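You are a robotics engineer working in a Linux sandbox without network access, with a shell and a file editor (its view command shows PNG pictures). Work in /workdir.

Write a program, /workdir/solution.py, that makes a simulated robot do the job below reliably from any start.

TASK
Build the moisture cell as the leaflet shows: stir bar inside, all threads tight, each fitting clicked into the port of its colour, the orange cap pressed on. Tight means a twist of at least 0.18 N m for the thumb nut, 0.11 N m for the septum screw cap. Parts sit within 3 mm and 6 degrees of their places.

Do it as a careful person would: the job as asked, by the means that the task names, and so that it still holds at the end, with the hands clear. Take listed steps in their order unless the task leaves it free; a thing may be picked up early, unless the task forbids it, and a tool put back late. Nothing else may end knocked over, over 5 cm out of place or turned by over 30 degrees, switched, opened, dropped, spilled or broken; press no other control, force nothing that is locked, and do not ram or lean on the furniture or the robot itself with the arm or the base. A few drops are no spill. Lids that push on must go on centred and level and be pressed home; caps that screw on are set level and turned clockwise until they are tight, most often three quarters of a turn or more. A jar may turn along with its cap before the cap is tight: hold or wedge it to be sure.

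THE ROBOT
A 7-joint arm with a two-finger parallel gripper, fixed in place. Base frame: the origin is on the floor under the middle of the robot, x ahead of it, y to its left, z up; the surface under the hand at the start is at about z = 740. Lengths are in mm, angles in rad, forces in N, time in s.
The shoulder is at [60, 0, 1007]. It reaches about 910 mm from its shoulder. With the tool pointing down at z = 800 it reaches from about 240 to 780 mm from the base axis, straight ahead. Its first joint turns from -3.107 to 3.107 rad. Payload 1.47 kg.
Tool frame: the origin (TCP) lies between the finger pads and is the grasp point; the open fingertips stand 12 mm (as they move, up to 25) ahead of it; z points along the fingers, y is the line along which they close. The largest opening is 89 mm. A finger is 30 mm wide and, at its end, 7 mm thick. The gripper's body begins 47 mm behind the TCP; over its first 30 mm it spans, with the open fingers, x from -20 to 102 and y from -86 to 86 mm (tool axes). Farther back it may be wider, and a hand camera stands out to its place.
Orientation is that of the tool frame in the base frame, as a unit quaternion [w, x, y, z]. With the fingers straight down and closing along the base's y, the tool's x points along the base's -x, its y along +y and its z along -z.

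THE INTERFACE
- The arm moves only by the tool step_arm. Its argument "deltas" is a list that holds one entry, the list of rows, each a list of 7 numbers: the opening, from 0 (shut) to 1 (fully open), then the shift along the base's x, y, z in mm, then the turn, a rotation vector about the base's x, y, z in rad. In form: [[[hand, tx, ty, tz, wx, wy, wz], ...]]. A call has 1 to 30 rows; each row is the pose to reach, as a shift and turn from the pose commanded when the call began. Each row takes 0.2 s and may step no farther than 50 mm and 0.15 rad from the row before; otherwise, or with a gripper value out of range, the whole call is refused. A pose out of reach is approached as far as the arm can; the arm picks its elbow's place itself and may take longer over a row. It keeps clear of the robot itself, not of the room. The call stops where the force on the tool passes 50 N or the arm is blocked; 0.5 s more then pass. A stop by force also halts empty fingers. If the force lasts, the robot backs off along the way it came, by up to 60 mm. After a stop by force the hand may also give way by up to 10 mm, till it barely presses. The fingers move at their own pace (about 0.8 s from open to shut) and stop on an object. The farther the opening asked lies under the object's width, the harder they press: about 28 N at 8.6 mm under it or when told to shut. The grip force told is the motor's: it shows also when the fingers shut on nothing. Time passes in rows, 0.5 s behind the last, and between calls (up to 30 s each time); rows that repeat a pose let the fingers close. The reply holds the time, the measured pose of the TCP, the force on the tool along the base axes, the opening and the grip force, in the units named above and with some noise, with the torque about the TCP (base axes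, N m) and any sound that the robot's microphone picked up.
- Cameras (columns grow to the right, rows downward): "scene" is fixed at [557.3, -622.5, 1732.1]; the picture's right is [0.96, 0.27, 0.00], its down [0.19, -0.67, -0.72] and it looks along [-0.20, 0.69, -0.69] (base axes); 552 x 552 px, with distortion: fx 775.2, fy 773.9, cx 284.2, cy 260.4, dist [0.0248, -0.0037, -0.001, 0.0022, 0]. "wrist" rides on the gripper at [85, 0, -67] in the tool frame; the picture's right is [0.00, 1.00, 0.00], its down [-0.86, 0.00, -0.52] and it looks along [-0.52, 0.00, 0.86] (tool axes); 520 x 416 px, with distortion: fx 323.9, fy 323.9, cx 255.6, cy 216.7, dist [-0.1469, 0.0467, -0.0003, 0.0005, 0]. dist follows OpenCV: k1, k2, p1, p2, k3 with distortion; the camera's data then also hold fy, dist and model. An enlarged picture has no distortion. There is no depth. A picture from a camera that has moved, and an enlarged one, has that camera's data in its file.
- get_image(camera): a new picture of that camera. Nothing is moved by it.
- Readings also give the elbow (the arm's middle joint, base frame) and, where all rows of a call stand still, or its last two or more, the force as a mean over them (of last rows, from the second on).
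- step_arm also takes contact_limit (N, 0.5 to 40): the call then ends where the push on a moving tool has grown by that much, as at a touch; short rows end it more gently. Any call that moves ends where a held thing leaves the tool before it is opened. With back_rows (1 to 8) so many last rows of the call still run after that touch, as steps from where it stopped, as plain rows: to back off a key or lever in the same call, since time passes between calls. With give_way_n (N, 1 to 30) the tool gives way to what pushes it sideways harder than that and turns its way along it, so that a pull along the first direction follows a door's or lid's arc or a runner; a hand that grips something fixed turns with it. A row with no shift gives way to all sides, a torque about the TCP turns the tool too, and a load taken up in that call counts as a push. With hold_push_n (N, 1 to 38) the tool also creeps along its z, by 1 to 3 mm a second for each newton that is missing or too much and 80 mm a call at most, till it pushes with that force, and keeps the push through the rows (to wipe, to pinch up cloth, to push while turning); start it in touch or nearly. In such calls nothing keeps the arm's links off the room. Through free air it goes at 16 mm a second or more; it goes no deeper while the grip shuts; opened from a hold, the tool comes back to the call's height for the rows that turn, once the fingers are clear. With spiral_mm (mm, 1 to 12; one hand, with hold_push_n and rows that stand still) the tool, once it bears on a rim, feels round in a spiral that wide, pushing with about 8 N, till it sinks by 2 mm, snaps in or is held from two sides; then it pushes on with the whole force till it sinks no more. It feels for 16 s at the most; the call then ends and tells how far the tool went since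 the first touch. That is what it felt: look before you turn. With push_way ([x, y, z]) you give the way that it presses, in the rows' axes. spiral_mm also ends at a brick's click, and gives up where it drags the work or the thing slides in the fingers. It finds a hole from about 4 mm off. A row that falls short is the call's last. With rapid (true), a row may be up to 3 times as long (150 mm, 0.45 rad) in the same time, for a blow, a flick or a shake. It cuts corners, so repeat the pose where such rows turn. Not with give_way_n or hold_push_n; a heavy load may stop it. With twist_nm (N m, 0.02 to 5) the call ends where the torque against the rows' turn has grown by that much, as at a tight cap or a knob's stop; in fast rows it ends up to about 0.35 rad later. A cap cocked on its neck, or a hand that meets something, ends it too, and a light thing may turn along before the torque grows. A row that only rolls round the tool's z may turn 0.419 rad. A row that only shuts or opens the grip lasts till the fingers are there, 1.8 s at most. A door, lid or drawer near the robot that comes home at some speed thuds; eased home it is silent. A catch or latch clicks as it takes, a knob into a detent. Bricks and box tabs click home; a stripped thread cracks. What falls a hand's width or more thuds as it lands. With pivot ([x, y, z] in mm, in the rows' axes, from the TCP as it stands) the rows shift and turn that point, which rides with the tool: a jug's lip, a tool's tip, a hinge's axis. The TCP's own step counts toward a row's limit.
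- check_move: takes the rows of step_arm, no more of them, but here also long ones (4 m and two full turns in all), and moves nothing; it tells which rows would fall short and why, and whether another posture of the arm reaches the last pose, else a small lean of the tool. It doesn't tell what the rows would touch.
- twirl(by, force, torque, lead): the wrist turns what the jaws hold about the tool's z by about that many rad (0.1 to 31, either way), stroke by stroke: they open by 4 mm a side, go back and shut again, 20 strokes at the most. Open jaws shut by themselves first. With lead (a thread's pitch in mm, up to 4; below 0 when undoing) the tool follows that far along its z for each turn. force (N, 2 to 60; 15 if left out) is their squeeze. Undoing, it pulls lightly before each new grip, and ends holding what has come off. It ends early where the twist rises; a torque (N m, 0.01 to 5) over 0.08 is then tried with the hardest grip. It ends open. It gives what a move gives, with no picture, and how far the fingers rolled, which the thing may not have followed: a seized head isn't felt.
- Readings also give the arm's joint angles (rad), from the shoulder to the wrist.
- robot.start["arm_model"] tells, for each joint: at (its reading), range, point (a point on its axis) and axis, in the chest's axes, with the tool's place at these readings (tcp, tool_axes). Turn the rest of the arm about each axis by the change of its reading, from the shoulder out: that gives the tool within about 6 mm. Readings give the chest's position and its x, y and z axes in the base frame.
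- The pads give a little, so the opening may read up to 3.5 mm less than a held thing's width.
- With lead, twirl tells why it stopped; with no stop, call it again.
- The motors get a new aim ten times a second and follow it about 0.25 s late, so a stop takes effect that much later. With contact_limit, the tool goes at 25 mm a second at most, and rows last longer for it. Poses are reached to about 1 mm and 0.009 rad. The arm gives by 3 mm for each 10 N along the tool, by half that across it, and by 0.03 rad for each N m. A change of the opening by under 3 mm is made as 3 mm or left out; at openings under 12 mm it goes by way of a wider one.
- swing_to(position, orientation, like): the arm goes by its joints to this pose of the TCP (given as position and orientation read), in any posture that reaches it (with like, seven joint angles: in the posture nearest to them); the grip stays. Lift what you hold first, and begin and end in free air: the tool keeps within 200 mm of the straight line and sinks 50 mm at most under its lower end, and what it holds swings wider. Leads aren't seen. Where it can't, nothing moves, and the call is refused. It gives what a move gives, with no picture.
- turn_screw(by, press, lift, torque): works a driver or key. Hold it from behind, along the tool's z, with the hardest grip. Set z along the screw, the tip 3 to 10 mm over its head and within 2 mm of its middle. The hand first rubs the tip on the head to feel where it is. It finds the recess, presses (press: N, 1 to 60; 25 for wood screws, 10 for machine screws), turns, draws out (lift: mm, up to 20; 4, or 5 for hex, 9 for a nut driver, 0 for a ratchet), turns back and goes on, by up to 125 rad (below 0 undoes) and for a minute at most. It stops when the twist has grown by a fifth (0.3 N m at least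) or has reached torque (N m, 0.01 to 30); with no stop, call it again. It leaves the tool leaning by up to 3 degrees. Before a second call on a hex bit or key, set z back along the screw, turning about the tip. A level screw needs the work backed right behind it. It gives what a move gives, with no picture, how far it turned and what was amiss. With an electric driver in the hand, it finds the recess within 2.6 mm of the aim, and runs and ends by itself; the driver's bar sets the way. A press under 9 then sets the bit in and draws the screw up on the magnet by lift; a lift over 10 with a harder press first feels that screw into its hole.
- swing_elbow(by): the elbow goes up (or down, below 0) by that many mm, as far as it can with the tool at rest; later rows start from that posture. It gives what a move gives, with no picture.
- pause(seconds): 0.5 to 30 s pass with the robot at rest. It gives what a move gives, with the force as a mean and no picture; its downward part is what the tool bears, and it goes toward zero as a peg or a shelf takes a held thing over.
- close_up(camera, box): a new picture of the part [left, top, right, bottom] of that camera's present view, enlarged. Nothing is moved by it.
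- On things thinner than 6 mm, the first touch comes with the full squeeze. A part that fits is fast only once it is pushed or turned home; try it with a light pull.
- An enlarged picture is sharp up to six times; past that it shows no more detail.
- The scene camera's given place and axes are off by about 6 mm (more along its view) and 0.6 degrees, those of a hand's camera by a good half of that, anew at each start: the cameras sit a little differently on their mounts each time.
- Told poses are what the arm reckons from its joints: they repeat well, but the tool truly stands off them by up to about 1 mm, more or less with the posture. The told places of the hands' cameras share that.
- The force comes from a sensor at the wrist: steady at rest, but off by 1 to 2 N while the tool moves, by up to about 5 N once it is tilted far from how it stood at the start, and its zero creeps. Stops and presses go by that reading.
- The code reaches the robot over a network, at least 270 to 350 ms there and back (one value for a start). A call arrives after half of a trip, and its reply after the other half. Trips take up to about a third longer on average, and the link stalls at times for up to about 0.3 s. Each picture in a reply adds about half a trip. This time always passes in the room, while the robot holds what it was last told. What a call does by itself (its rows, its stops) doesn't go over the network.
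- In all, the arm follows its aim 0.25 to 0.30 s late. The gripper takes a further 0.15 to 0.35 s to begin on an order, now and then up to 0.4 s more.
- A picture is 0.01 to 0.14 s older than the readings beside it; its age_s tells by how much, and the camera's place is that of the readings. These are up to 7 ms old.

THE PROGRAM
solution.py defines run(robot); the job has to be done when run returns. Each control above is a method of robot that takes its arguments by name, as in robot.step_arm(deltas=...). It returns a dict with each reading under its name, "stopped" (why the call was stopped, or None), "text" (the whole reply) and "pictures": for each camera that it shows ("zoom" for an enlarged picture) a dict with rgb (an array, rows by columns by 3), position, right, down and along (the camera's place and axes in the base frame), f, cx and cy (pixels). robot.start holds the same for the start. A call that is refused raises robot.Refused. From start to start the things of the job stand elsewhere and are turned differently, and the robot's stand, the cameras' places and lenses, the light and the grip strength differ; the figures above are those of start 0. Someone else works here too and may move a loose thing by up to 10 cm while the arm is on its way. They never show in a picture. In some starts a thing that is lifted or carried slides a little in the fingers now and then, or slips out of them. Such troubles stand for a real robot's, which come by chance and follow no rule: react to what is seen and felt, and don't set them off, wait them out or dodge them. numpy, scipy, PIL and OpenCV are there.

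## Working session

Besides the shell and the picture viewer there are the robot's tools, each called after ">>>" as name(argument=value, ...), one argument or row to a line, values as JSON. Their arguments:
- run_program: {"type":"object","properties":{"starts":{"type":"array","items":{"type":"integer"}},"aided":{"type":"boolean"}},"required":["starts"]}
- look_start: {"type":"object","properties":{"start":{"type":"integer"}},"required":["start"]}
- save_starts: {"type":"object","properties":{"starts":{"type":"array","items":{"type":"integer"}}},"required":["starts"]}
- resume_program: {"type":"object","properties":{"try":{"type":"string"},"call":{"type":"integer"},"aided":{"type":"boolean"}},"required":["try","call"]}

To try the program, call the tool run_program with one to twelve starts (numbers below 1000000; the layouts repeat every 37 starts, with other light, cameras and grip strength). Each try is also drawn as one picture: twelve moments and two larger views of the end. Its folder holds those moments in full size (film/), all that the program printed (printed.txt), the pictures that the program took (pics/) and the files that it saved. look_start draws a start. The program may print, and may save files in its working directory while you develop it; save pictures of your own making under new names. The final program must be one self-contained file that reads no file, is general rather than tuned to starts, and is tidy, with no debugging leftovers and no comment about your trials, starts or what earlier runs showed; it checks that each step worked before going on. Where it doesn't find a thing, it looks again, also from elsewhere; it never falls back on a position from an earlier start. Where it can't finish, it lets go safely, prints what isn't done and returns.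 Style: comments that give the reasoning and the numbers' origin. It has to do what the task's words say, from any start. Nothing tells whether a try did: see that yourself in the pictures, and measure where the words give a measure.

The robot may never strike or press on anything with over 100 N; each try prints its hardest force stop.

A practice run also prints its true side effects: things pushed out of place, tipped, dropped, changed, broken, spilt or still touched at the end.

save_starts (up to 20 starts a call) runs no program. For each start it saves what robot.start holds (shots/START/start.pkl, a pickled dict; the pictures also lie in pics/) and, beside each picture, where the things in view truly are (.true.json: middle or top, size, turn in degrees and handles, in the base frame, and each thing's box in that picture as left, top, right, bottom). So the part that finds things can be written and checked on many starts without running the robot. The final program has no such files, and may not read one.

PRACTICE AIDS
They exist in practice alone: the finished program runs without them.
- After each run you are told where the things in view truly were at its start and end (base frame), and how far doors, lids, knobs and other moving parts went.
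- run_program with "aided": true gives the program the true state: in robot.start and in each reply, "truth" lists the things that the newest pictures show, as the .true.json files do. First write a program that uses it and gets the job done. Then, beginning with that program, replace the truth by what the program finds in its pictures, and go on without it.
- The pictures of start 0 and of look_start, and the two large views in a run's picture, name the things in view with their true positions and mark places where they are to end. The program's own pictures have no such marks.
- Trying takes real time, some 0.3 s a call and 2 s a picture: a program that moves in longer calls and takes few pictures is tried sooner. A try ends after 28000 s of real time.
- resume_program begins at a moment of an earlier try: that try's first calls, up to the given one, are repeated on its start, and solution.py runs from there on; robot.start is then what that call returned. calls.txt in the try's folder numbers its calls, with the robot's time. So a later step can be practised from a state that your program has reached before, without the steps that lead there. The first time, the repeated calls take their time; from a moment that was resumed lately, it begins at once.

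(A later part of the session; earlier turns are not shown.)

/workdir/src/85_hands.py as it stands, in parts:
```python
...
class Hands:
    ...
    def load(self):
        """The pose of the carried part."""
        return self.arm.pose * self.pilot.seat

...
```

```bash
cd /workdir; cat src/30_kit*; sed -n 296,312p src/90_build.py; sed -n 1,12p src/80_eyes.py
```

```text
# ---------------------------------------------------------------- the kit
# Sizes are in mm, measured on the parts in calibrated close-ups. A part's z is its axis and
# its origin the middle of the end that is lowest in the finished cell.

class Kind:
    """A sort of thing.

    bands: its coloured faces, the most telling colour first.
    grip: width, lowest and highest point of the stretch that the pads may take.
    rests: the ways in which it is looked for on the bench.
    period: the turn about its axis after which it looks the same; 0 if it is round."""

    def __init__(self, name, solids, bands=(), grip=None, rests=('upright',), period=0.0):
        self.name, self.solids, self.grip, self.rests, self.period = name, solids, grip, rests, period
        self.skin = [np.concatenate(column) for column in zip(*bands)]
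        corners = np.vstack([solid.corners() for solid in solids])
        self.hull = Block(*zip(corners.min(0), corners.max(0)))
        self.middle = self.hull.middle
        self.height = corners[:, 2].max()
        self.radius = np.abs(corners[:, :2]).max()
        self.size = norm(self.hull.half)

    def extent(self, way):
        return max(solid.extent(way) for solid in self.solids)

    def placed(self, middle, R):
        return Pose(middle - R @ self.middle, R)


class Thing:
    """One object in the room; its pose is None while its place is unknown."""

    def __init__(self, kind, pose=None):
        self.kind, self.pose = kind, pose

    @property
    def middle(self):
        return self.pose(self.kind.middle)


def band(colour, first, last, at=(0, 0, 0)):
    """Spots of one colour on a round face that runs between two (height, radius)."""
    rings = np.linspace(first, last, 2 + int(math.dist(first, last) / 9))
    spots = np.array([heading(a) * r + UP * h + at for h, r in rings for a in np.arange(10) * math.pi / 5])
    return np.full(len(spots), colour), spots


def mark(h, r, x=0.0, y=0.0):
    """A circle that shows in pictures but hides nothing: the rim of a hole."""
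    return Lathe([(h, r)], at=(x, y, 0), clear=True)


def stand(name, half_length, height, hole, hole_places):
    solids = [Block((-half_length, half_length), (-28, 28), (0, 3)),
              Block((-half_length, half_length), (-20, 20), (3, height))]
    bands = [band('pale', (height, 12), (height, 15), EX * x) for x in (18 - half_length, half_length - 18)]
    return Kind(name, solids + [mark(height, hole, x) for x in hole_places], bands, period=math.pi)


PLUG = [(0, 3.3), (2, 5), (9, 5), (11, 5), (16, 5)]
PLUG_LENGTH = 16.0


def fitting(name, colour, tail=0.0, tail_radius=0.0, nub=False):
    """A ribbed head (16 across, 34 long) over a plug with a black ring, and a tail under that."""
    shape = PLUG + [(16, 8.05), (49, 8.05), (50, 7.1)] + ([(50, 4), (56, 4)] if nub else [])
    shape = ([(0, tail_radius), (tail, tail_radius)] if tail else []) + [(h + tail, r) for h, r in shape]
    bands = [band(colour, (tail + 19, 8.05), (tail + 47, 8.05)),
             band('light', (tail + 56, 2), (tail + 56, 1)) if nub else band(colour, (tail + 50, 5), (tail + 50, 2))]
    rests = ('racked', 'lying') if tail else ('lying', 'upright', 'inverted')
    return Kind(name, [Lathe(shape)], bands, (16.1, tail + 16, tail + 49), rests)


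STUDS = [np.array([x, 20.0, 0.0]) for x in (-64, 64)]
BASE_TOP, STUD_SHOULDER, STUD_TOP = 35.0, 110.0, 129.2
BASE_SINK = 0.5  # a fit of the ring and the studs puts the base this much higher than a touch does
BASE_MARKS = [Lathe([(BASE_TOP, 33.9), (45.5, 33.9)], [(BASE_TOP, 28.9), (43.5, 28.9), (45.5, 30.9)])] + [
    Lathe([(BASE_TOP, 5.95), (STUD_SHOULDER, 5.95), (STUD_SHOULDER, 2.95), (STUD_TOP - 1, 2.95), (STUD_TOP, 2)],
          at=stud) for stud in STUDS]
BASE = Kind('base', [Block((-85, 85), (-60, 60), (0, BASE_TOP - BASE_SINK)), Block((-107, 107), (-11, 11), (0, 3))]
            + [Lathe([(3, 5), (4.5, 5)], at=EX * x) for x in (-97.5, 97.5)] + BASE_MARKS, [band('blue', (45, 31), (45, 32))], period=2 * math.pi)

# The five ports stand on a circle of 28 mm, counter-clockwise from the side of the stud holes.
LID_TOP, PORT_TOP, NECK_TOP = 10.0, 18.0, 28.0
PORTS = {colour: heading(math.radians(90 + 72 * k)) * 28
         for k, colour in enumerate(('orange', 'black', 'green', 'yellow', 'blue'))}
LID = Kind('lid', [Block((-78, 78), (-50, 50), (0, LID_TOP)),
                   Lathe([(LID_TOP, 8), (NECK_TOP - 1, 8), (NECK_TOP, 7)], [(NECK_TOP - 1.2, 4.25), (NECK_TOP, 5.6)])]
           + [Lathe([(LID_TOP, 8.35), (PORT_TOP, 8.35)], [(PORT_TOP - 1.5, 5.05), (PORT_TOP, 6.65)], port)
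              for port in PORTS.values()]
           + [mark(LID_TOP, 3.5, *stud[:2]) for stud in STUDS],
           [band(colour, (PORT_TOP, 7), (PORT_TOP, 7.2), PORTS[colour])
            for colour in ('green', 'yellow', 'blue', 'orange', 'black')],
           (16, PORT_TOP - 0.2, NECK_TOP - 1), period=2 * math.pi)

GLASS_FLOOR = 4.0
ANY_WAY = ('upright', 'inverted', 'lying')
# The tilt of the axis in each rest. A tipped glass or septum rests on the edge of its foot and on its shoulder.
TILTS = {'upright': 0, 'racked': 0, 'tipped': 1.16, 'lying': math.pi / 2, 'inverted': math.pi}
# What shows through the glass is bent, so it counts as opaque; the rim at 49.7 is its blue line.
GLASS = Kind('glass cell', [Lathe([(0, 27), (16, 27), (34.2, 42), (49.7, 42), (72, 42)],
                                  [(6, 23.5), (17.8, 23.5), (34, 38.5), (72, 38.5)])],
             (), (84, 42.8, 72), ANY_WAY + ('tipped',))
GLASS_FOOT = (54, 0, 16)  # a second grip, for a glass that stands on its rim
# Many a bright edge looks like the bar, so the darker ground on all its sides counts as well.
BAR_GROUND = np.array([(0, y, h) for y in (-9, 9) for h in np.linspace(-3, 28, 7)] + [(0, 0, -6), (0, 0, 31)] * 3)
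BAR = Kind('stir bar', [Lathe([(0.1, 1), (1.2, 2.9), (4, 4), (21, 4), (23.8, 2.9), (24.9, 1)], smooth=True)],
           [band('white', (3.5, 4), (21.5, 4)), (np.full(len(BAR_GROUND), 'dim'), BAR_GROUND)], (8, 3, 22), ('lying',))
RING = Kind('seal ring', [Lathe([(0, 46.5), (12, 46.5)], [(0, 43), (9, 43), (9, 38), (12, 38)])],
            [band('brick', (12, 41), (12, 44))], (11.6, 4.8, 12))
NUT = Kind('thumb nut', [Lathe([(0, 7.75), (5, 7.75), (5, 13.05), (16, 13.05)], [(0, 3.3), (16, 3.3)])],
           [band('dark', (16, 10.5), (16, 6)), band('black', (7, 13.05), (14, 13.05)),
            band('dark', (5, 9), (5, 11))], (26.2, 6.8, 16), ANY_WAY)
SEPTUM = Kind('septum', [Lathe([(0, 3.5), (0.7, 4.2), (8, 4.2), (8, 7.5), (16, 7.5), (17, 6.5)])],
              [band('red', (10, 7.5), (15, 7.5)), band('red', (17, 5), (17, 2)), band('red', (2, 4.2), (7, 4.2))],
              (15, 8, 16), ANY_WAY + ('tipped',))
SCREW_CAP = Kind('septum screw cap', [Lathe([(0, 12), (20.5, 12)], [(0, 8.5), (18, 8.5), (18, 4), (20.5, 4)])],
                 [band('light', (20.5, 9.5), (20.5, 6.5)), band('grey', (3, 12), (18, 12)),
                  band('black', (20.5, 2), (20.5, 1))], (24.2, 3.8, 20.5), ANY_WAY)
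TUBE = Kind('drying tube', [Lathe(PLUG + [(16, 10.5), (32, 10.5), (66, 10.35)]), mark(66, 8.55)],
            [band('orange', (19, 10.5), (29, 10.5)), band('light', (36, 10.35), (62, 10.35))],
            (20.8, 16, 66), ('lying', 'upright', 'inverted'))
SIEVE = Kind('sieve cartridge', [Lathe([(0.8, 8), (5.8, 8), (51.8, 8), (56.8, 8)])],
             [band('tan', (9, 8), (49, 8)), band('tan', (56.8, 5.5), (56.8, 2))], (16, 46.5, 57), ('upright', 'lying'))
CAP = Kind('orange cap', [Lathe([(0, 13.5), (25, 13.5)]), mark(0, 10.7)],
           [band('orange', (3, 13.5), (22, 13.5)), band('orange', (25, 9), (25, 3)), band('orange', (0, 12), (0, 12.2))],
           (27, 3.8, 25), ANY_WAY)
STOPPER = fitting('port stopper', 'yellow')
ELECTRODE = fitting('electrode', 'black', 36, 3, nub=True)
DRAIN = fitting('drain tube', 'green', 36, 2)
DOSER = fitting('dosing tip', 'blue', 36, 2)

# In the order in which they are looked for: what is found can't be mistaken for a later, plainer part.
PARTS = [LID, RING, DRAIN, DOSER, ELECTRODE, STOPPER, TUBE, CAP, SIEVE, SEPTUM, GLASS, NUT, NUT, SCREW_CAP, BAR]

RACK_TOP = 64.0
STANDS = [stand('rack', 81, RACK_TOP, 8, ()), stand('stopper stand', 66, 28, 5.65, (-30, 30)),
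          stand('septum stand', 56, 14, 4.8, (-25, 25)), stand('sieve stand', 28.5, 26, 8.75, (0,))]

# The leaflet is a board 420 wide whose top leans 145 back at a height of 265; its origin is the
# middle of its foot. As an obstacle it is a flight of steps that encloses the board and its prop.
LEAFLET_LEAN = Pose((0, 0, 0), turn(-EX * math.atan2(145, 265)))
LEAFLET_FACE = [Block((-210.5, 210.5), (0, 1), (0, 302))]
LEAFLET = Kind('leaflet', [Block((-212, 212), (h * 145 / 265 - 2, 192), (0, h + 19)) for h in range(0, 265, 19)])
                self.empty_hand()
        with contextlib.suppress(Trouble):
            self.arm.shift(UP * self.pilot.headroom(self.arm.pose, 39))
            if not self.pilot.carried:
                self.pilot.set_jaws(FULL_OPEN)


def run(robot):
    build = Build(robot)
    try:
        build.build()
        print('The moisture cell is built.')
    except Trouble as trouble:
        print(f'Stopped: {trouble}. Not done: ' + ', '.join(step.thing.kind.name for step in build.to_do) + '.')
    build.withdraw()


# ---------------------------------------------------------------- looking

SHIFTS = freedoms(np.eye(3))
LEVEL_SHIFTS = freedoms([EX, EY])


class Eyes:
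    """Takes the hand camera round, and keeps the bench's record true."""

    def __init__(self, pilot):
```

```bash
cd /workdir; sed -n 567,694p runs/021_start40/log.txt | cut -c1-260
```

```text
# plan port stopper (np.float64(3.0672856889980045), np.float64(0.013917079457235077), array([-0.98,  0.  , -0.2 ]), array([-3.,  0., 31.]))
387 step_arm (2, array([0.34, 0.  , 0.  , 0.  , 0.  , 0.  , 0.  ]), {}) t 1050.3 p [461.7, 440.7, 986.9] F [0.3, -0.4, -0.35] T [0.05, 0.03, 0.0] w 29.7 0.1 3.7s
388 swing_to {} t 1051.8 p [461.9, 440.5, 1057.3] F [0.3, -0.7, -0.4] T [0.11, 0.04, -0.01] w 29.7 0.0 q [0.819, 0.445, 0.017, 1.19, -0.009, 1.506, 1.623] dq 0.00 2.3s
389 swing_to {} t 1055.1 p [495.1, 326.7, 939.0] F [0.1, -0.3, -0.2] T [0.04, 0.02, -0.01] w 29.7 0.1 q [0.579, 0.318, 0.031, 1.707, 0.094, 1.182, -0.351] dq 0.03 4.1s
390 swing_to {} t 1058.4 p [458.5, 187.9, 828.6] F [0.0, -0.6, -0.1] T [0.09, 0.01, -0.01] w 29.7 0.0 q [0.365, 0.192, 0.01, 2.22, 0.209, 0.857, -2.335] dq 0.03 5.6s
391 close_up None
# inspect port stopper [0.12 0.94 0.  ] 0.8 0.75
392 step_arm (1, array([  0.34,  -4.67,   3.9 , -29.02,   0.  ,  -0.  ,  -0.01]), {}) t 1060.2 p [453.3, 192.4, 799.5] F [0.1, -0.6, -0.1] T [0.09, 0.03, -0.01] w 29.7 0.1 1.9s
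393 step_arm (1, array([ 0.34,  0.25, -0.28,  0.04,  0.  ,  0.  ,  0.  ]), {}) t 1061.3 p [454.6, 191.9, 799.9] F [0.2, -0.5, -0.2] T [0.07, 0.02, -0.01] w 29.7 0.1 1.7s
394 step_arm (7, array([  0.34,  -0.  ,  -0.  , -30.32,   0.  ,   0.  ,   0.  ]), {'contact_limit': 4.0}) t 1063.5 p [454.5, 191.9, 769.8] F [0.3, -0.3, -0.1] T [0.04, 0.03, 0.0] w 29.7 0.1 3.9s
395 step_arm (1, array([ 0.34, -0.36, -0.06,  0.  ,  0.  ,  0.  ,  0.  ]), {}) t 1064.6 p [454.4, 191.9, 770.0] F [0.3, -0.4, -0.2] T [0.05, 0.03, -0.01] w 29.7 0.0 2.1s
396 step_arm (2, array([0., 0., 0., 0., 0., 0., 0.]), {}) t 1066.5 p [454.4, 191.9, 769.9] F [0.29, -0.31, -0.19] T [0.05, 0.04, 0.0] w 16.1 27.8 4.0s
397 close_up None
# in hand [ 0.94 -0.03 -2.39] [ 0.    0.03 -0.  ] 0.67
398 step_arm (2, array([ 0.,  0.,  0., 60.,  0.,  0.,  0.]), {}) t 1068.7 p [454.2, 191.8, 830.4] F [0.2, -0.4, -0.3] T [0.06, 0.03, -0.02] w 16.1 28.2 4.7s
399 swing_to {} t 1074.5 p [474.7, 359.3, 1034.5] F [-0.1, -0.3, -0.4] T [0.03, -0.01, -0.01] w 16.1 28.2 q [0.311, 0.056, 0.031, 2.231, 1.644, 1.183, 0.874] dq 0.03 12.6s
400 swing_to {} t 1075.7 p [475.4, 358.9, 964.0] F [0.1, -0.3, -0.6] T [0.06, 0.0, 0.01] w 16.1 28.1 q [0.302, 0.202, 0.035, 2.248, 1.7, 1.201, 0.7] dq 0.04 3.1s
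401 step_arm (2, array([  0.  ,  -0.33,   0.23, -44.69,   0.  ,  -0.  ,  -0.  ]), {}) t 1077.0 p [475.0, 358.9, 919.2] F [0.1, -0.2, -0.5] T [0.05, 0.01, 0.01] w 16.1 27.2 3.1s
402 close_up None
# in hand [-1.64 -0.16  1.83] [-0.   -0.03  0.  ] 0.71
# sight lid [ 1.02 -1.69 -0.05] 0.71
403 step_arm (1, array([  0.  ,   0.93,  -2.52, -12.45,  -0.03,   0.  ,  -0.  ]), {}) t 1079.0 p [475.9, 356.4, 906.6] F [0.2, -0.2, -0.7] T [0.07, 0.01, 0.02] w 16.1 27.5 9.9s
404 step_arm (9, array([  0.  ,  -0.  ,  -0.  , -20.86,   0.  ,   0.  ,   0.  ]), {'contact_limit': 4.0}) t 1080.5 p [475.8, 356.9, 904.8] F [0.0, -0.4, 0.0] T [0.06, -0.01, -0.01] w 16.1 27.6 stopped in row 4: the force on the tool changed by as much as was a
# touch 17.06 [-0.2  -0.2   0.7  -0.01 -0.02 -0.03]
405 step_arm (2, array([0., 0., 0., 0., 0., 0., 0.]), {'hold_push_n': 8, 'spiral_mm': 3, 'push_way': [0, 0, -1]}) t 1087.0 p [474.7, 362.5, 898.7] F [-0.01, -0.64, 6.66] T [0.06, -0.01, -0.01] w 16.1 27.4 the tool went since the first touch: [-1.3, 5.4, -6.2] 
406 step_arm (2, array([ 0.  ,  1.31,  0.52,  4.91,  0.  , -0.01, -0.  ]), {}) t 1088.2 p [475.8, 363.6, 902.9] F [0.2, -0.2, -0.4] T [0.05, 0.0, 0.03] w 16.1 28.4 5.9s
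# spiral 15.81 [ 0.    0.    0.3  -0.02 -0.01  0.01] False
407 step_arm (8, array([  0.  ,  -0.  ,  -0.  , -17.81,   0.  ,   0.  ,   0.  ]), {'contact_limit': 4.0}) t 1089.6 p [475.9, 363.3, 902.1] F [0.1, -0.3, -0.5] T [0.05, 0.01, 0.02] w 16.1 27.8 stopped in row 3: the force on the tool changed by as much as was as
# touch 15.04 [-0.1  -0.1   0.2  -0.02  0.    0.  ]
408 step_arm (1, array([0.  , 0.  , 0.  , 3.96, 0.  , 0.  , 0.  ]), {'contact_limit': 6}) t 1090.7 p [477.0, 363.5, 906.3] F [0.0, -0.4, -0.4] T [0.04, 0.0, 0.01] w 16.1 28.3 4.5s
409 step_arm (2, array([ 0.,  0.,  0., 60.,  0.,  0.,  0.]), {}) t 1092.1 p [476.1, 363.4, 966.3] F [0.1, -0.3, -0.5] T [0.07, 0.0, 0.01] w 16.1 27.9 4.9s
410 swing_to {} t 1093.3 p [474.6, 358.0, 964.0] F [0.0, -0.3, -0.4] T [0.05, 0.0, 0.0] w 16.1 27.8 q [0.293, 0.188, 0.052, 2.248, 1.679, 1.171, 0.716] dq 0.06 2.9s
411 step_arm (2, array([  0.  ,   0.31,   0.06, -45.25,   0.  ,   0.  ,  -0.  ]), {}) t 1094.6 p [475.6, 358.0, 919.0] F [0.4, -0.6, -0.1] T [0.01, 0.01, 0.06] w 16.1 28.1 4.3s
412 close_up None
# in hand [-0.68  0.11 -1.57] [ 0.    0.08 -0.  ] 0.76
# sight lid [ 1.24 -8.15  0.14] 0.16
413 step_arm (2, array([  0.  ,  -0.56,  -1.36, -15.17,   0.08,   0.  ,   0.  ]), {}) t 1097.0 p [474.5, 356.2, 903.0] F [0.1, -0.3, -0.5] T [0.05, 0.0, 0.02] w 16.1 27.8 11.7s
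414 step_arm (1, array([0.  , 0.24, 0.24, 0.43, 0.  , 0.  , 0.  ]), {}) t 1098.0 p [474.4, 356.3, 903.3] F [0.1, -0.4, -0.5] T [0.07, 0.0, 0.01] w 16.1 27.6 6.0s
415 step_arm (1, array([0.  , 0.21, 0.15, 0.2 , 0.  , 0.  , 0.  ]), {}) t 1099.1 p [474.4, 356.3, 903.2] F [-0.1, -0.2, -0.5] T [0.05, 0.0, -0.02] w 16.1 28.5 4.8s
416 step_arm (1, array([0.  , 0.16, 0.11, 0.18, 0.  , 0.  , 0.  ]), {}) t 1100.2 p [474.8, 357.5, 904.5] F [0.0, -0.2, -0.5] T [0.05, 0.0, 0.01] w 16.1 28.0 4.5s
417 step_arm (9, array([  0.  ,  -0.  ,  -0.  , -21.59,   0.  ,   0.  ,   0.  ]), {'contact_limit': 4.0}) t 1101.7 p [475.0, 357.0, 902.7] F [0.1, -0.3, 0.2] T [0.06, 0.0, -0.01] w 16.1 27.9 stopped in row 3: the force on the tool changed by as much as was ask
# touch 17.79 [ 0.1  -0.1   0.7   0.01  0.   -0.02]
418 step_arm (2, array([0., 0., 0., 0., 0., 0., 0.]), {'hold_push_n': 8, 'spiral_mm': 3, 'push_way': [0, 0, -1]}) t 1105.0 p [475.4, 359.6, 896.9] F [-0.09, 0.59, 5.42] T [0.11, 0.0, 0.01] w 16.1 27.9 the tool went since the first touch: [0.2, 2.0, -5.3] stopp
419 step_arm (2, array([ 0.  ,  0.63,  1.34,  4.05,  0.01, -0.01,  0.  ]), {}) t 1106.3 p [475.8, 360.7, 899.8] F [-0.4, -1.4, -0.2] T [0.03, 0.02, 0.03] w 16.1 27.8 5.9s
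# spiral 16.17 [-0.4  -1.2   0.3  -0.02  0.02  0.02] False
420 step_arm (8, array([  0.  ,  -0.  ,  -0.  , -18.17,   0.  ,   0.  ,   0.  ]), {'contact_limit': 4.0}) t 1107.6 p [475.9, 360.5, 899.6] F [-0.2, -0.8, -0.5] T [0.05, 0.01, 0.01] w 16.1 27.8 stopped in row 3: the force on the tool changed by as much as was a
# touch 15.92 [-0.2  -0.6   0.    0.    0.01  0.  ]
421 step_arm (1, array([0.  , 0.  , 0.  , 3.08, 0.  , 0.  , 0.  ]), {'contact_limit': 6}) t 1108.8 p [475.8, 360.9, 903.0] F [-0.1, -0.2, -0.6] T [0.07, 0.0, 0.0] w 16.1 28.6 5.4s
422 step_arm (3, array([ 0.,  0.,  0., 90.,  0.,  0.,  0.]), {}) t 1110.3 p [475.8, 360.9, 992.8] F [-0.3, 0.0, -0.4] T [0.03, 0.0, -0.04] w 16.1 27.9 5.8s
423 swing_to {} t 1111.5 p [475.0, 356.4, 960.8] F [-0.1, -0.2, -0.4] T [0.05, 0.0, -0.01] w 16.1 27.8 q [0.288, 0.234, 0.028, 2.255, 1.735, 1.267, 0.648] dq 0.03 2.4s
424 step_arm (2, array([  0.  ,   0.04,   0.24, -44.97,  -0.  ,  -0.  ,  -0.  ]), {}) t 1112.7 p [475.0, 356.6, 915.6] F [0.1, -0.2, -0.6] T [0.07, 0.0, 0.02] w 16.1 28.1 4.1s
425 close_up None
# in hand [-0.08 -0.1  -0.16] [ 0.    0.01 -0.  ] 0.71
# sight lid [0.73 0.69 0.03] 0.9
426 step_arm (1, array([  0.  ,   0.68,   0.65, -11.87,   0.01,  -0.  ,   0.  ]), {}) t 1114.6 p [476.1, 357.7, 903.9] F [-0.1, -0.1, -0.3] T [0.02, 0.0, -0.02] w 16.1 27.5 8.3s
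427 step_arm (1, array([ 0.  , -0.25, -0.26, -0.11,  0.  ,  0.  ,  0.  ]), {}) t 1115.7 p [475.8, 357.8, 904.1] F [-0.2, -0.2, -0.5] T [0.05, 0.0, -0.03] w 16.1 28.0 7.2s
428 step_arm (1, array([ 0.  , -0.06, -0.21, -0.14,  0.  ,  0.  ,  0.  ]), {}) t 1116.8 p [475.9, 356.4, 903.0] F [-0.2, -0.2, -0.3] T [0.04, 0.0, -0.02] w 16.1 28.1 6.0s
429 step_arm (1, array([ 0.  , -0.07,  0.19,  0.17,  0.  ,  0.  ,  0.  ]), {}) t 1117.9 p [474.8, 356.8, 904.0] F [-0.1, -0.2, -0.4] T [0.05, 0.0, -0.01] w 16.1 28.1 5.6s
430 step_arm (9, array([  0.  ,  -0.  ,  -0.  , -21.32,   0.  ,   0.  ,   0.  ]), {'contact_limit': 4.0}) t 1119.3 p [475.6, 356.9, 902.5] F [0.0, -0.3, 0.6] T [0.02, -0.01, -0.02] w 16.1 27.8 stopped in row 3: the force on the tool changed by as much as was a
# touch 17.82 [ 0.1  -0.1   1.   -0.03 -0.01 -0.01]
431 step_arm (2, array([0., 0., 0., 0., 0., 0., 0.]), {'hold_push_n': 8, 'spiral_mm': 3, 'push_way': [0, 0, -1]}) t 1123.4 p [475.6, 359.9, 897.2] F [-0.95, -0.52, 6.2] T [0.09, 0.02, -0.01] w 16.1 27.9 the tool went since the first touch: [-0.4, 2.6, -5.3] st
432 step_arm (2, array([ 0.  ,  0.57,  0.83,  4.19,  0.01, -0.  ,  0.  ]), {}) t 1124.7 p [476.6, 361.1, 900.3] F [-0.4, -0.4, -0.3] T [0.05, 0.01, -0.01] w 16.1 27.8 6.1s
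# spiral 16.55 [-0.3  -0.2   0.1   0.    0.01  0.  ] False
433 step_arm (8, array([  0.  ,  -0.  ,  -0.  , -18.55,   0.  ,   0.  ,   0.  ]), {'contact_limit': 4.0}) t 1126.0 p [476.4, 360.6, 900.0] F [-0.1, -0.2, -0.4] T [0.04, 0.01, -0.01] w 16.1 27.7 stopped in row 3: the force on the tool changed by as much as was 
# touch 16.27 [ 0.    0.    0.   -0.01  0.01  0.  ]
434 step_arm (1, array([0.  , 0.  , 0.  , 2.73, 0.  , 0.  , 0.  ]), {'contact_limit': 6}) t 1127.1 p [476.3, 360.9, 902.1] F [-0.1, -0.4, -0.4] T [0.05, 0.0, -0.01] w 16.1 27.6 5.0s
# TROUBLE the port stopper does not go in
435 step_arm (2, array([0., 0., 0., 0., 0., 0., 0.]), {}) t 1128.4 p [476.4, 360.6, 902.9] F [-0.04, -0.4, -0.51] T [0.07, 0.0, 0.0] w 16.1 28.0 5.5s
436 step_arm (3, array([ 0.,  0.,  0., 90.,  0.,  0.,  0.]), {}) t 1129.9 p [475.6, 361.2, 992.4] F [0.1, -0.1, -0.5] T [0.06, 0.0, 0.01] w 16.1 28.1 5.1s
437 swing_to {} t 1133.1 p [412.5, 287.8, 867.1] F [0.1, -0.2, -0.3] T [0.03, 0.02, 0.0] w 16.1 27.9 q [0.302, 0.175, 0.068, 2.26, 0.946, 1.031, -0.784] dq 0.05 6.9s
438 swing_to {} t 1136.0 p [451.4, 193.4, 827.6] F [0.2, -0.4, -0.3] T [0.05, 0.02, -0.01] w 16.1 27.8 q [0.353, 0.159, 0.059, 2.274, 0.157, 0.796, -2.255] dq 0.08 6.8s
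439 step_arm (2, array([  0.  ,  -0.14,   0.24, -30.13,   0.  ,  -0.  ,   0.  ]), {}) t 1137.3 p [451.6, 193.7, 797.3] F [0.3, -0.3, -0.2] T [0.05, 0.04, 0.02] w 16.1 28.4 3.3s
440 close_up None
# in hand [ 0.02 -0.02 -0.41] [-0.    0.01  0.  ] 0.66
441 step_arm (2, array([  0.  ,  -0.35,  -0.01, -18.92,   0.  ,   0.  ,  -0.  ]), {}) t 1139.3 p [450.8, 193.5, 778.5] F [0.0, -0.5, -0.5] T [0.07, 0.01, 0.0] w 16.1 27.5 4.0s
442 step_arm (1, array([0.  , 0.21, 0.16, 0.01, 0.  , 0.  , 0.  ]), {}) t 1140.4 p [450.8, 193.6, 778.9] F [0.1, -0.5, -0.3] T [0.08, 0.02, -0.01] w 16.1 27.8 2.4s
443 step_arm (1, array([ 0.  ,  0.13,  0.06, -0.13,  0.  ,  0.  ,  0.  ]), {}) t 1141.5 p [450.7, 194.5, 778.7] F [0.1, -0.5, -0.4] T [0.08, 0.03, -0.01] w 16.1 28.0 2.2s
444 step_arm (1, array([ 0.  ,  0.13, -0.18, -0.05,  0.  ,  0.  ,  0.  ]), {}) t 1142.6 p [450.6, 194.5, 778.6] F [0.0, -0.5, -0.4] T [0.07, 0.0, -0.01] w 16.1 27.7 2.9s
445 step_arm (4, array([ 0., -0., -0., -9.,  0.,  0.,  0.]), {'contact_limit': 4.0}) t 1144.4 p [451.2, 193.9, 770.8] F [0.1, -0.5, -0.3] T [0.08, 0.01, 0.0] w 16.1 28.2 stopped in row 4: the force on the tool changed by as much as was asked; the commanded pos
446 step_arm (2, array([0.34, 0.  , 0.  , 0.  , 0.  , 0.  , 0.  ]), {}) t 1146.1 p [451.3, 193.9, 770.8] F [0.11, -0.54, -0.13] T [0.08, 0.02, 0.0] w 29.7 0.1 3.4s
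447 step_arm (5, array([ 0.34,  0.  ,  0.  , 12.  ,  0.  ,  0.  ,  0.  ]), {}) t 1148.1 p [450.9, 194.0, 783.2] F [0.2, -0.3, -0.3] T [0.06, 0.02, -0.01] w 29.7 0.1 3.0s
448 step_arm (1, array([ 0.34,  0.  ,  0.  , 30.  ,  0.  ,  0.  ,  0.  ]), {}) t 1149.2 p [450.5, 193.0, 812.3] F [-0.2, -0.6, -0.3] T [0.08, -0.01, -0.01] w 29.7 0.0 1.7s
# plan port stopper (np.float64(3.01238241867941), np.float64(0.046024824043464425), array([ 1.,  0., -0.]), array([ 1.,  0., 36.]))
449 step_arm (2, array([0.34, 0.  , 0.  , 0.  , 0.  , 0.  , 0.  ]), {}) t 1150.7 p [450.7, 193.4, 812.4] F [0.07, -0.33, -0.15] T [0.06, 0.0, -0.01] w 29.7 0.1 3.2s
450 swing_to {} t 1153.7 p [452.6, 191.9, 822.2] F [0.2, -0.3, -0.1] T [0.05, 0.01, 0.01] w 29.7 0.0 q [0.447, 0.148, -0.016, 2.313, 0.096, 0.723, -0.618] dq 0.02 3.9s
451 swing_to {} t 1156.7 p [454.1, 191.5, 832.5] F [0.0, -0.4, -0.1] T [0.06, 0.0, 0.01] w 29.7 0.1 q [0.565, 0.106, -0.115, 2.342, 0.024, 0.691, 1.021] dq 0.11 4.0s
452 close_up None
# inspect port stopper [-1.37  1.63  0.  ] 0.84 0.73
453 step_arm (2, array([  0.34,  -1.46,   1.97, -30.44,  -0.  ,   0.  ,   0.  ]), {}) t 1158.5 p [452.3, 193.6, 801.3] F [0.0, -0.3, -0.2] T [0.06, 0.01, 0.0] w 29.7 0.0 1.8s
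454 step_arm (6, array([  0.34,  -0.  ,  -0.  , -29.24,   0.  ,   0.  ,   0.  ]), {'contact_limit': 4.0}) t 1160.6 p [451.9, 193.7, 772.0] F [0.1, -0.4, -0.2] T [0.06, 0.01, 0.01] w 29.7 0.0 2.6s
455 step_arm (1, array([ 0.34,  0.39, -0.07,  0.03,  0.  ,  0.  ,  0.  ]), {}) t 1161.7 p [453.1, 193.7, 772.4] F [0.0, -0.5, -0.2] T [0.08, 0.0, 0.0] w 29.7 0.0 1.3s
456 step_arm (2, array([0., 0., 0., 0., 0., 0., 0.]), {}) t 1163.3 p [453.0, 193.7, 772.2] F [-0.01, -0.45, -0.04] T [0.07, 0.01, 0.01] w 15.6 28.0 2.5s
457 close_up None
# in hand [-1.31 -0.44  0.08] [-0.   -0.07  0.  ] 0.77
458 step_arm (2, array([ 0.,  0.,  0., 45.,  0.,  0.,  0.]), {}) t 1165.4 p [452.4, 193.3, 817.4] F [0.0, -0.6, -0.3] T [0.09, 0.0, 0.0] w 15.6 28.1 4.2s
459 swing_to {} t 1168.6 p [410.9, 268.2, 854.1] F [0.1, -0.3, -0.5] T [0.07, 0.03, -0.01] w 15.6 28.2 q [0.342, 0.232, 0.009, 2.182, 0.773, 1.114, -0.632] dq 0.06 7.0s
460 swing_to {} t 1171.6 p [481.6, 358.0, 1034.7] F [0.0, 0.0, -0.3] T [0.04, 0.02, 0.0] w 15.6 27.8 q [0.251, 0.323, -0.014, 2.012, 1.564, 1.588, -2.332] dq 0.02 7.8s
461 swing_to {} t 1172.9 p [481.0, 357.7, 963.9] F [0.1, -0.4, -0.4] T [0.05, 0.02, 0.0] w 15.6 27.8 q [0.244, 0.466, -0.005, 2.009, 1.56, 1.583, -2.471] dq 0.01 2.7s
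462 step_arm (2, array([  0.  ,   0.22,  -0.07, -44.72,   0.  ,   0.  ,   0.  ]), {}) t 1174.1 p [482.1, 357.7, 920.2] F [0.1, -0.3, 0.2] T [-0.04, -0.01, 0.01] w 15.6 27.8 4.0s
463 close_up None
# in hand [ 0.07 -0.03 -0.25] [-0. -0.  0.] 0.78
# sight lid [1.12 1.35 0.04] 0.7
464 step_arm (1, array([  0.  ,   0.16,   1.43, -13.08,   0.  ,  -0.  ,  -0.01]), {}) t 1176.0 p [481.4, 358.3, 906.5] F [-0.2, -0.2, -0.2] T [0.02, 0.01, -0.04] w 15.6 28.2 7.6s
465 step_arm (1, array([0.  , 0.95, 0.87, 0.63, 0.  , 0.  , 0.  ]), {}) t 1177.1 p [482.5, 359.6, 906.5] F [-0.1, -0.2, -0.4] T [0.04, 0.01, -0.02] w 15.6 28.2 5.0s
466 step_arm (1, array([ 0.  , -0.06, -0.13,  0.22,  0.  ,  0.  ,  0.  ]), {}) t 1178.2 p [482.5, 359.5, 906.4] F [-0.1, -0.2, -0.5] T [0.06, 0.02, -0.02] w 15.6 28.1 7.3s
467 step_arm (9, array([  0.  ,  -0.  ,  -0.  , -20.25,   0.  ,   0.  ,   0.  ]), {'contact_limit': 4.0}) t 1180.0 p [482.4, 359.3, 901.7] F [-0.2, -0.4, -0.2] T [0.02, 0.02, -0.03] w 15.6 27.9 stopped in row 5: the force on the tool changed by as much as was 
# touch 13.55 [-0.1  -0.2   0.3  -0.04  0.   -0.01]
468 step_arm (2, array([ 0.  , -0.58, -0.96, -3.95, -0.01,  0.  , -0.  ]), {}) t 1181.3 p [482.0, 358.6, 900.8] F [-1.3, 0.3, 2.4] T [0.13, 0.05, -0.08] w 15.6 28.3 7.1s
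469 step_arm (2, array([ 0.  , -1.46, -0.12, -3.96, -0.01,  0.  , -0.  ]), {}) t 1182.5 p [482.1, 358.8, 898.5] F [1.1, -1.4, 8.2] T [0.17, 0.03, -0.05] w 15.6 27.9 7.4s
470 step_arm (2, array([ 0.  ,  0.59, -2.14, -3.93, -0.01,  0.  , -0.  ]), {}) t 1183.8 p [481.9, 358.8, 895.0] F [1.8, 2.1, 7.2] T [0.28, 0.01, -0.06] w 15.6 28.2 7.7s
471 step_arm (1, array([ 0.  , -0.13,  0.17, -3.31, -0.01,  0.  , -0.  ]), {}) t 1184.9 p [481.9, 359.0, 893.9] F [0.5, 0.3, 11.8] T [0.33, 0.06, -0.04] w 15.6 28.3 5.2s
472 step_arm (1, array([ 0.  , -0.38, -0.7 , -3.74, -0.01,  0.  , -0.  ]), {}) t 1186.0 p [482.1, 358.9, 892.9] F [-0.1, 0.4, 17.7] T [0.47, 0.12, -0.01] w 15.6 28.1 5.0s
473 step_arm (1, array([ 0.  , -0.84, -0.41, -3.81, -0.01,  0.  , -0.  ]), {}) t 1187.1 p [481.8, 359.0, 889.4] F [4.7, 5.2, 11.4] T [0.5, -0.06, -0.12] w 15.6 28.0 heard: snap 7.2s
# pushed 3.75 [ 4.8   5.4  11.9   0.44 -0.08 -0.1 ] True
474 step_arm (3, array([ 0.  ,  2.75,  3.95,  9.17,  0.02, -0.02, -0.  ]), {}) t 1188.5 p [481.7, 359.0, 889.0] F [-2.4, -1.5, 2.5] T [0.16, 0.02, 0.03] w 15.6 28.1 9.1s
475 step_arm (2, array([0.29, 0.  , 0.  , 0.  , 0.  , 0.  , 0.  ]), {}) t 1190.4 p [482.9, 359.2, 888.2] F [-0.88, -0.62, 0.72] T [0.04, 0.01, -0.02] w 26.5 0.0 8.0s
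476 step_arm (5, array([ 0.29,  0.  ,  0.  , 12.  ,  0.  ,  0.  ,  0.  ]), {}) t 1192.3 p [482.3, 359.5, 900.1] F [-0.1, -0.1, -0.2] T [0.03, 0.01, -0.02] w 26.5 0.0 3.4s
477 step_arm (2, array([ 0.29,  0.  ,  0.  , 45.  ,  0.  ,  0.  ,  0.  ]), {}) t 1193.6 p [482.3, 359.3, 945.6] F [0.1, 0.0, -0.2] T [0.04, 0.01, 0.0] w 26.5 0.1 1.9s
478 swing_to {} t 1196.7 p [444.6, 394.8, 976.1] F [0.2, -0.2, 0.0] T [0.02, 0.02, -0.01] w 26.5 0.1 q [0.454, 0.541, 0.002, 1.471, 0.829, 1.641, -0.908] dq 0.01 5.6s
479 swing_to {} t 1199.6 p [512.9, 382.9, 1061.8] F [0.2, -0.3, -0.2] T [0.07, 0.03, 0.0] w 26.5 0.2 q [0.665, 0.602, -0.002, 0.915, 0.091, 1.745, 0.675] dq 0.01 4.8s
480 swing_to {} t 1201.0 p [512.6, 383.5, 991.2] F [0.2, -0.4, -0.3] T [0.07, 0.02, -0.01] w 26.5 0.0 q [0.667, 0.543, -0.002, 1.211, 0.091, 1.51, 0.654] dq 0.01 2.4s
481 step_arm (1, array([  0.29,  -0.06,  -0.2 , -14.41,   0.  ,  -0.  ,  -0.  ]), {}) t 1202.3 p [512.6, 382.8, 978.0] F [0.1, -0.4, -0.1] T [0.07, 0.01, -0.01] w 26.5 0.0 2.2s
482 close_up None
# sight lid [-0.9   0.71  0.03] 0.58
# on cell port stopper [-0.    0.07  0.02] [0.51 0.38 0.18 0.1  0.04]
truth [('port stopper', array([ 16.4 , -21.24, 137.49]), 1)]
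=== STATE 14 call 482
# DONE port stopper
```

```bash
cd /workdir; cat dev/tools.py | head -60; python - <<'E'
import pickle,numpy as np
np.set_printoptions(precision=2,suppress=True)
for n in (397,402,412,425,440,463,482):
    P=pickle.load(open('runs/021_start40/p%03d.pkl'%n,'rb'))
    print(n,P['tcp'],[ (t['name'],t['centre'],t['tilt'],t['yaw']) for t in (P['truth'] or []) if t['name'] in('port stopper','cell lid')])
E
```

```text
import pickle, sys, glob, json, os, time
def load_src(g, upto='99'):
    g.setdefault('note',lambda *a,**k:None)
    for f in sorted(glob.glob('/workdir/src/*.py')):
        if os.path.basename(f)[:2]<=upto: exec(compile(open(f).read(),f,'exec'),g)
import numpy as np, cv2
np.set_printoptions(precision=2, suppress=True, linewidth=200)
def pk(f): return pickle.load(open(f,'rb'))
def draw(g, view, things, k=1, spacing=0.8, im=None, col=(0,255,0)):
    if im is None: im=cv2.resize(view.rgb[...,::-1].clip(0,255).astype(np.uint8),None,fx=k,fy=k,interpolation=cv2.INTER_CUBIC)
    for solids,pose in things:
        P,T=g['outline'](solids,pose,view.eye,spacing); P=P[view.sees(pose(P))]
        for u in view.project(pose(P)):
            u=(u+0.5)*k-0.5
            cv2.circle(im,(int(u[0]*8),int(u[1]*8)),6,col,-1,cv2.LINE_AA,3)
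    return im
def grid(ims,cols,out):
    H=max(i.shape[0] for i in ims); W=max(i.shape[1] for i in ims)
    ims=[cv2.copyMakeBorder(i,0,H-i.shape[0],0,W-i.shape[1],0) for i in ims]
    while len(ims)%cols: ims.append(np.zeros_like(ims[0]))
    cv2.imwrite(out,np.vstack([np.hstack(ims[i:i+cols]) for i in range(0,len(ims),cols)]))
def folder(i):
    return f'/workdir/runs/006_start{i}' if i in (2,3) else f'/workdir/runs/009_start{i}'
def pics(d):
    fs=sorted(glob.glob(d+'/p[0-9]*.pkl')); return [pk(f) for f in fs]
def truth(i):
    T=json.load(open(f'/workdir/shots/{i}/pics/000_scene.true.json'))['things']
    return T
NAMES={'glass cell':'GLASS','cell stir bar':'BAR','seal ring':'RING','cell lid':'LID','septum':'SEPTUM','sieve cartridge':'SIEVE','thumb nut':'NUT','septum screw cap':'SCREW_CAP','platinum electrode':'ELECTRODE','dosing tip':'DOSER','drain tube':'DRAIN','port stopper':'STOPPER','drying tube':'TUBE','drying tube cap':'CAP'}

def mkview(g,P,arm):
    v=g['View'](P); v.tool=v.told*arm.camera_in_tool.inverse()
    if 'tcp' in P: v.tool.p=np.array(P['tcp']); v.told=v.tool*arm.camera_in_tool
    v.camera=v.told*arm.mount; v.fingers=[(g['finger_solids'](P['width']),v.tool)]; return v
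def mkarm(g,d):
    class R: start=pk(d+'/start.pkl')
    return g['Arm'](R)

def state(g,d,tag):
    S=pk(f'/workdir/runs/{d}/state_{tag}.pkl')
    class R: start=S['start']
    arm=g['Arm'](R); Pose=g['Pose']; arm.mount=Pose(*S['mount']); b=g['Bench'](arm.linkage.shoulder); b.level=S['level']
    for t,(p,f) in zip([b.base,b.leaflet]+b.stands+b.parts,S['poses']): t.pose=p and Pose(*p); t.fitted=f
    return arm,b,S
def getview(g,d,n,arm,S=None):
    P=pk(f'/workdir/runs/{d}/p{n:03d}.pkl'); v=mkview(g,P,arm); v.truth=P.get('truth')
    if S: v.bench_colour=S['colour']
    return v
def calls(d,pat):
    L=open(f'/workdir/runs/{d}/log.txt').read().splitlines(); out=[]; n=0
    for l in L:
        if l[:1].isdigit(): n=int(l.split()[0])
        if pat in l: out.append(n)
    return out
397 [454.4, 191.9, 769.9] [('cell lid', [480.0, 409.0, 864.0], 0, -45.0), ('port stopper', [445.0, 198.0, 748.0], 90, 57.0)]
402 [475.0, 358.9, 919.2] [('cell lid', [480.0, 409.0, 864.0], 0, -45.0), ('port stopper', [475.0, 381.0, 908.0], 0, -90.0)]
412 [475.6, 358.0, 919.0] [('cell lid', [480.0, 409.0, 864.0], 0, -45.0), ('port stopper', [475.0, 379.0, 907.0], 7, -88.0)]
425 [475.0, 356.6, 915.6] [('cell lid', [480.0, 409.0, 864.0], 0, -45.0), ('port stopper', [475.0, 379.0, 906.0], 3, -88.0)]
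440 [451.6, 193.7, 797.3] [('cell lid', [480.0, 409.0, 864.0], 0, -45.0), ('port stopper', [443.0, 199.0, 775.0], 92, -76.0)]
463 [482.1, 357.7, 920.2] [('cell lid', [480.0, 409.0, 864.0], 0, -45.0), ('port stopper', [475.0, 381.0, 909.0], 1, -74.0)]
482 [512.6, 382.8, 978.0] [('cell lid', [480.0, 409.0, 864.0], 0, -45.0), ('port stopper', [476.0, 382.0, 878.0], 1, -75.0)]
```

```bash
cd /workdir; grep -h "^# plan" runs/021_*/log.txt | sed 's/np.float64//g' | awk '{print}' | python -c "
import sys,re,collections
C=collections.Counter()
for l in sys.stdin:
    m=re.match(r'# plan ([a-z ]+) \(\(([\d.e-]+)\), \(([\d.e-]+)\), array\(\[(.*?)\]\), array\(\[(.*?)\]\)',l)
    if not m: C[l.strip()]+=1; continue
    ax=[round(float(x),1) for x in m[4].split(',')]; tip=[round(float(x)) for x in m[5].split(',')]
    C[(m[1],tuple(ax),tuple(tip),round(float(m[2]),1))]+=1
for k,v in sorted(C.items(),key=str): print(k,v)
"
```

```text
# plan drying tube None 5
# plan port stopper None 1
# plan seal ring None 1
# plan septum screw cap None 1
# plan thumb nut None 4
('dosing tip', (-0.2, 0.0, -1.0), (8, 0, 62), 2.4) 1
('dosing tip', (-0.4, 0.0, -0.9), (-2, 0, 72), 2.3) 3
('dosing tip', (0.0, 0.0, -1.0), (-8, 0, 57), 1.1) 7
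('drain tube', (-0.4, 0.0, -0.9), (8, 0, 59), 3.2) 1
('drain tube', (0.0, 0.0, -1.0), (0, 0, 77), 1.8) 10
('drying tube', (-0.8, 0.0, -0.6), (-1, 0, 29), 3.3) 1
('drying tube', (-0.8, 0.0, -0.6), (-1, 0, 51), 3.3) 1
('drying tube', (-0.9, 0.0, -0.4), (-3, 0, 52), 3.0) 3
('drying tube', (-1.0, 0.0, -0.2), (-2, 0, 55), 3.2) 4
('drying tube', (-1.0, 0.0, -0.2), (-3, 0, 51), 3.1) 2
('drying tube', (1.0, 0.0, -0.0), (1, 0, 56), 3.2) 3
('drying tube', (1.0, 0.0, -0.2), (2, 0, 55), 3.2) 1
('electrode', (-0.4, 0.0, -0.9), (-2, 0, 72), 2.3) 1
('electrode', (0.0, 0.0, -1.0), (-8, 0, 57), 1.1) 10
('glass cell', (-0.2, 0.0, -1.0), (-3, 0, 47), 1.6) 1
('glass cell', (-0.6, 0.0, -0.8), (-6, 0, 52), 2.2) 1
('glass cell', (0.0, 0.0, -1.0), (0, 0, 45), 0.5) 13
('glass cell', (0.2, 0.0, -1.0), (3, 0, 47), 1.6) 1
('glass cell', (0.9, 0.0, -0.4), (4, 0, 58), 2.2) 1
('lid', (0.0, 0.0, -1.0), (0, 0, 20), 2.0) 11
('orange cap', (-0.2, 0.0, -1.0), (-2, 0, 8), 1.9) 1
('orange cap', (0.0, 0.0, -1.0), (0, 0, 6), 0.7) 10
('port stopper', (-1.0, 0.0, -0.0), (-2, 0, 36), 3.0) 1
('port stopper', (-1.0, 0.0, -0.0), (-6, 0, 32), 3.0) 3
('port stopper', (-1.0, 0.0, -0.0), (-6, 0, 36), 3.0) 1
('port stopper', (-1.0, 0.0, -0.2), (-3, 0, 31), 3.1) 5
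('port stopper', (0.9, 0.0, -0.4), (1, 0, 31), 3.5) 1
('port stopper', (1.0, 0.0, -0.0), (1, 0, 36), 3.0) 3
('seal ring', (0.0, 0.0, -1.0), (0, 41, 7), 2.8) 19
('septum screw cap', (0.0, 0.0, -1.0), (0, 0, 6), 0.9) 14
('septum', (-0.2, 0.0, -1.0), (-8, 0, 12), 3.9) 2
('septum', (-0.6, 0.0, -0.8), (-10, 0, 17), 4.6) 1
('septum', (-1.0, 0.0, -0.2), (-3, 0, 23), 5.6) 1
('septum', (0.0, 0.0, -1.0), (0, 0, 10), 2.3) 6
('septum', (0.2, 0.0, -1.0), (8, 0, 12), 3.9) 1
('sieve cartridge', (-0.2, 0.0, -1.0), (-3, 0, 50), 3.2) 1
('sieve cartridge', (0.0, 0.0, -1.0), (0, 0, 48), 1.8) 9
('sieve cartridge', (1.0, 0.0, -0.0), (1, 0, 62), 5.1) 1
('stir bar', (-1.0, 0.0, -0.0), (-2, 0, 12), 0.8) 14
('thumb nut', (0.0, 0.0, -1.0), (0, 0, 9), 2.0) 22
```

```bash
cd /workdir; grep -n "^#\|^truth" runs/021_start37/log.txt | sed 's/np.float64//g' | awk '/plan drying tube/{f=1} f' | head -40 | cut -c1-200; cat dev/t56.py | head -30
```

```text
379:# plan drying tube ((3.1876165323917847), (6.307441759912431e-10), array([ 1.,  0., -0.]), array([ 1.,  0., 56.]))
384:# inspect drying tube [-1.45  0.31  0.  ] 0.56 0.59
390:# in hand [ 0.41  0.17 -1.66] [-0.   -0.02  0.  ] 0.65
397:# in hand [0.97 0.61 5.28] [0.   0.09 0.  ] 0.24
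398:# sight lid [-0.8   1.98  0.04] 0.69
403:# touch -1.78 [-0.2  -0.2   0.6   0.01  0.02  0.01]
405:# pushed -1.48 [ 2.1   2.    2.3   0.02  0.01 -0.08] False
415:# pushed -0.08 [-0.6   0.3   0.4  -0.04 -0.08  0.  ] False
419:# sight lid [0.19 0.58 0.11] 0.72
420:# on cell drying tube [ 0.   0.  12.6] [0.04 0.03 0.04 0.04 0.05]
423:# sight lid [-1.04  0.29  0.1 ] 0.69
424:# on cell drying tube [0.   0.02 3.04] [0.05 0.06 0.05 0.03 0.03]
427:# sight lid [-0.24  0.21  0.2 ] 0.7
428:# on cell drying tube [ 0.01 -0.    6.35] [0.07 0.09 0.09 0.06 0.06]
429:# TROUBLE the drying tube is not at its place
431:# sight lid [-0.31  0.01  0.18] 0.66
432:# on cell drying tube [ 0.01 -0.01  6.07] [0.07 0.08 0.09 0.05 0.05]
435:# sight lid [-0.54  0.64  0.11] 0.71
436:# on cell drying tube [0.   0.02 3.09] [0.04 0.06 0.05 0.03 0.02]
439:# sight lid [0.67 0.45 0.16] 0.65
440:# on cell drying tube [0.   0.   6.32] [0.03 0.03 0.04 0.02 0.01]
444:# find drying tube 0.56
453:# fallen drying tube 0.63 (array([526.41, 384.33, 748.9 ]), array([0.93, 0.35, 0.  ]))
454:# find sieve cartridge 0.61
455:# plan drying tube None
456:# park drying tube
462:# inspect drying tube [-0.42  0.65  0.  ] 0.79 0.73
467:# in hand [ 1.06  0.47 -0.4 ] [ 0.   -0.01  0.  ] 0.83
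473:# in hand [-1.46  0.07  2.57] [ 0.   -0.12 -0.  ] 0.57
482:# plan drying tube ((3.2158071940687334), (4.069032978969901e-09), array([-0.98,  0.  , -0.2 ]), array([-2.,  0., 55.]))
487:# inspect drying tube [ 0.43 -3.72  0.  ] 0.83 0.68
488:# plan drying tube ((3.2158071940687334), (0.0002873812465328692), array([-0.98,  0.  , -0.2 ]), array([-2.,  0., 55.]))
492:# inspect drying tube [-0.   -0.17  0.  ] 0.86 0.69
498:# in hand [ 0.    0.16 -0.34] [ 0.   -0.01 -0.  ] 0.87
506:# in hand [-0.47  0.26  0.8 ] [-0.   -0.02  0.  ] 0.74
507:# sight lid [ 14.01 -21.45   0.  ] 0.0
512:# touch 14.22 [ 0.6   0.4   0.6  -0.02 -0.03 -0.04]
519:# pushed 3.52 [ 2.7   2.2  12.2  -0.19 -0.31 -0.05] True
527:# sight lid [-0.76  0.96  0.1 ] 0.68
528:# on cell drying tube [-0.    0.04 -0.46] [0.41 0.33 0.16 0.1  0.08]
import glob,re,numpy as np
for d in sorted(glob.glob('/workdir/runs/02[01]_start*')):
    cur=None;n=0
    for l in open(d+'/log.txt'):
        if l[:1].isdigit(): n=int(l.split()[0])
        if l.startswith('# inspect'): cur=l.split('[')[0][10:]
        if l.startswith('# in hand'):
            a=re.findall(r'\[([^\]]*)\]',l); p=np.array(a[0].split(),float); r=np.array(a[1].split(),float); s=float(l.split()[-1])
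            if s<0.47 or np.abs(p).max()>2.5 and np.abs(r).max()<0.06 or (cur.startswith('seal') and np.abs(p).max()>1.2): print(d[-11:],n,cur,p,r,s)
```

```bash
cd /workdir; python dev/t56.py; grep -h "# in hand" runs/021_*/log.txt | awk '{print $NF}' | sort -n | awk '{a[int($1*10)]++} END{for(k=0;k<10;k++) print k, a[k]}'
```

```text
020_start18 110 glass cell  [-0.19  0.11  0.77] [-0. -0. -0.] 0.44
020_start39 185 orange cap  [ 0. -0.  0.] [-0.  0. -0.] 0.0
020_start39 318 electrode  [-0.28  0.16  4.09] [ 0.   -0.05  0.  ] 0.53
020_start39 323 electrode  [ 0.01 -0.04  5.88] [-0.   -0.09 -0.  ] 0.4
020_start42 34 seal ring  [-0.72  0.88 -1.34] [-0.01  0.   -0.  ] 0.87
020_start42 56 seal ring  [-0.32  0.88 -1.21] [-0.01  0.   -0.  ] 0.88
/021_start1 40 port stopper  [0. 0. 0.] [-0.  0.  0.] 0.0
/021_start1 59 port stopper  [0. 0. 0.] [-0. -0.  0.] 0.0
/021_start1 63 port stopper  [ 0.25 -0.04 -0.17] [ 0.  0. -0.] 0.42
/021_start1 104 stir bar  [-0.34 -0.46  2.71] [-0.  0. -0.] 0.65
021_start12 151 seal ring  [-2.06  1.3  -3.16] [-0.02 -0.08 -0.04] 0.57
021_start12 154 seal ring  [-2.34  1.54 -3.23] [-0.03 -0.05 -0.05] 0.63
021_start12 179 seal ring  [0.62 0.13 1.9 ] [ 0.01  0.01 -0.  ] 0.76
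021_start15 464 drain tube  [0.73 0.11 2.65] [-0.    0.03  0.  ] 0.69
021_start16 87 seal ring  [-0.69  0.22 -1.11] [0.01 0.02 0.  ] 0.37
021_start18 332 orange cap  [ 0.28 -0.34 -0.11] [-0.   -0.01 -0.  ] 0.4
021_start18 368 dosing tip  [ 0.22 -0.31  3.93] [-0.  0. -0.] 0.6
021_start37 33 glass cell  [-0.6  -0.05  0.24] [ 0.   -0.01  0.  ] 0.46
021_start37 142 lid  [-0.23 -0.13  3.1 ] [ 0.01 -0.01  0.01] 0.68
021_start37 268 drying tube  [0.97 0.61 5.28] [0.   0.09 0.  ] 0.24
021_start37 457 electrode  [0.2  0.2  0.52] [ 0.    0.01 -0.  ] 0.43
021_start43 67 stir bar  [-0.97 -0.15  8.08] [-0.  -0.1  0. ] 0.29
021_start43 79 stir bar  [-0.39 -0.72  2.58] [-0.  0. -0.] 0.42
021_start44 61 stir bar  [-0.54  0.52  2.6 ] [0. 0. 0.] 0.63
0 2
1 
2 2
3 1
4 11
5 38
6 76
7 69
8 119
9 61
```

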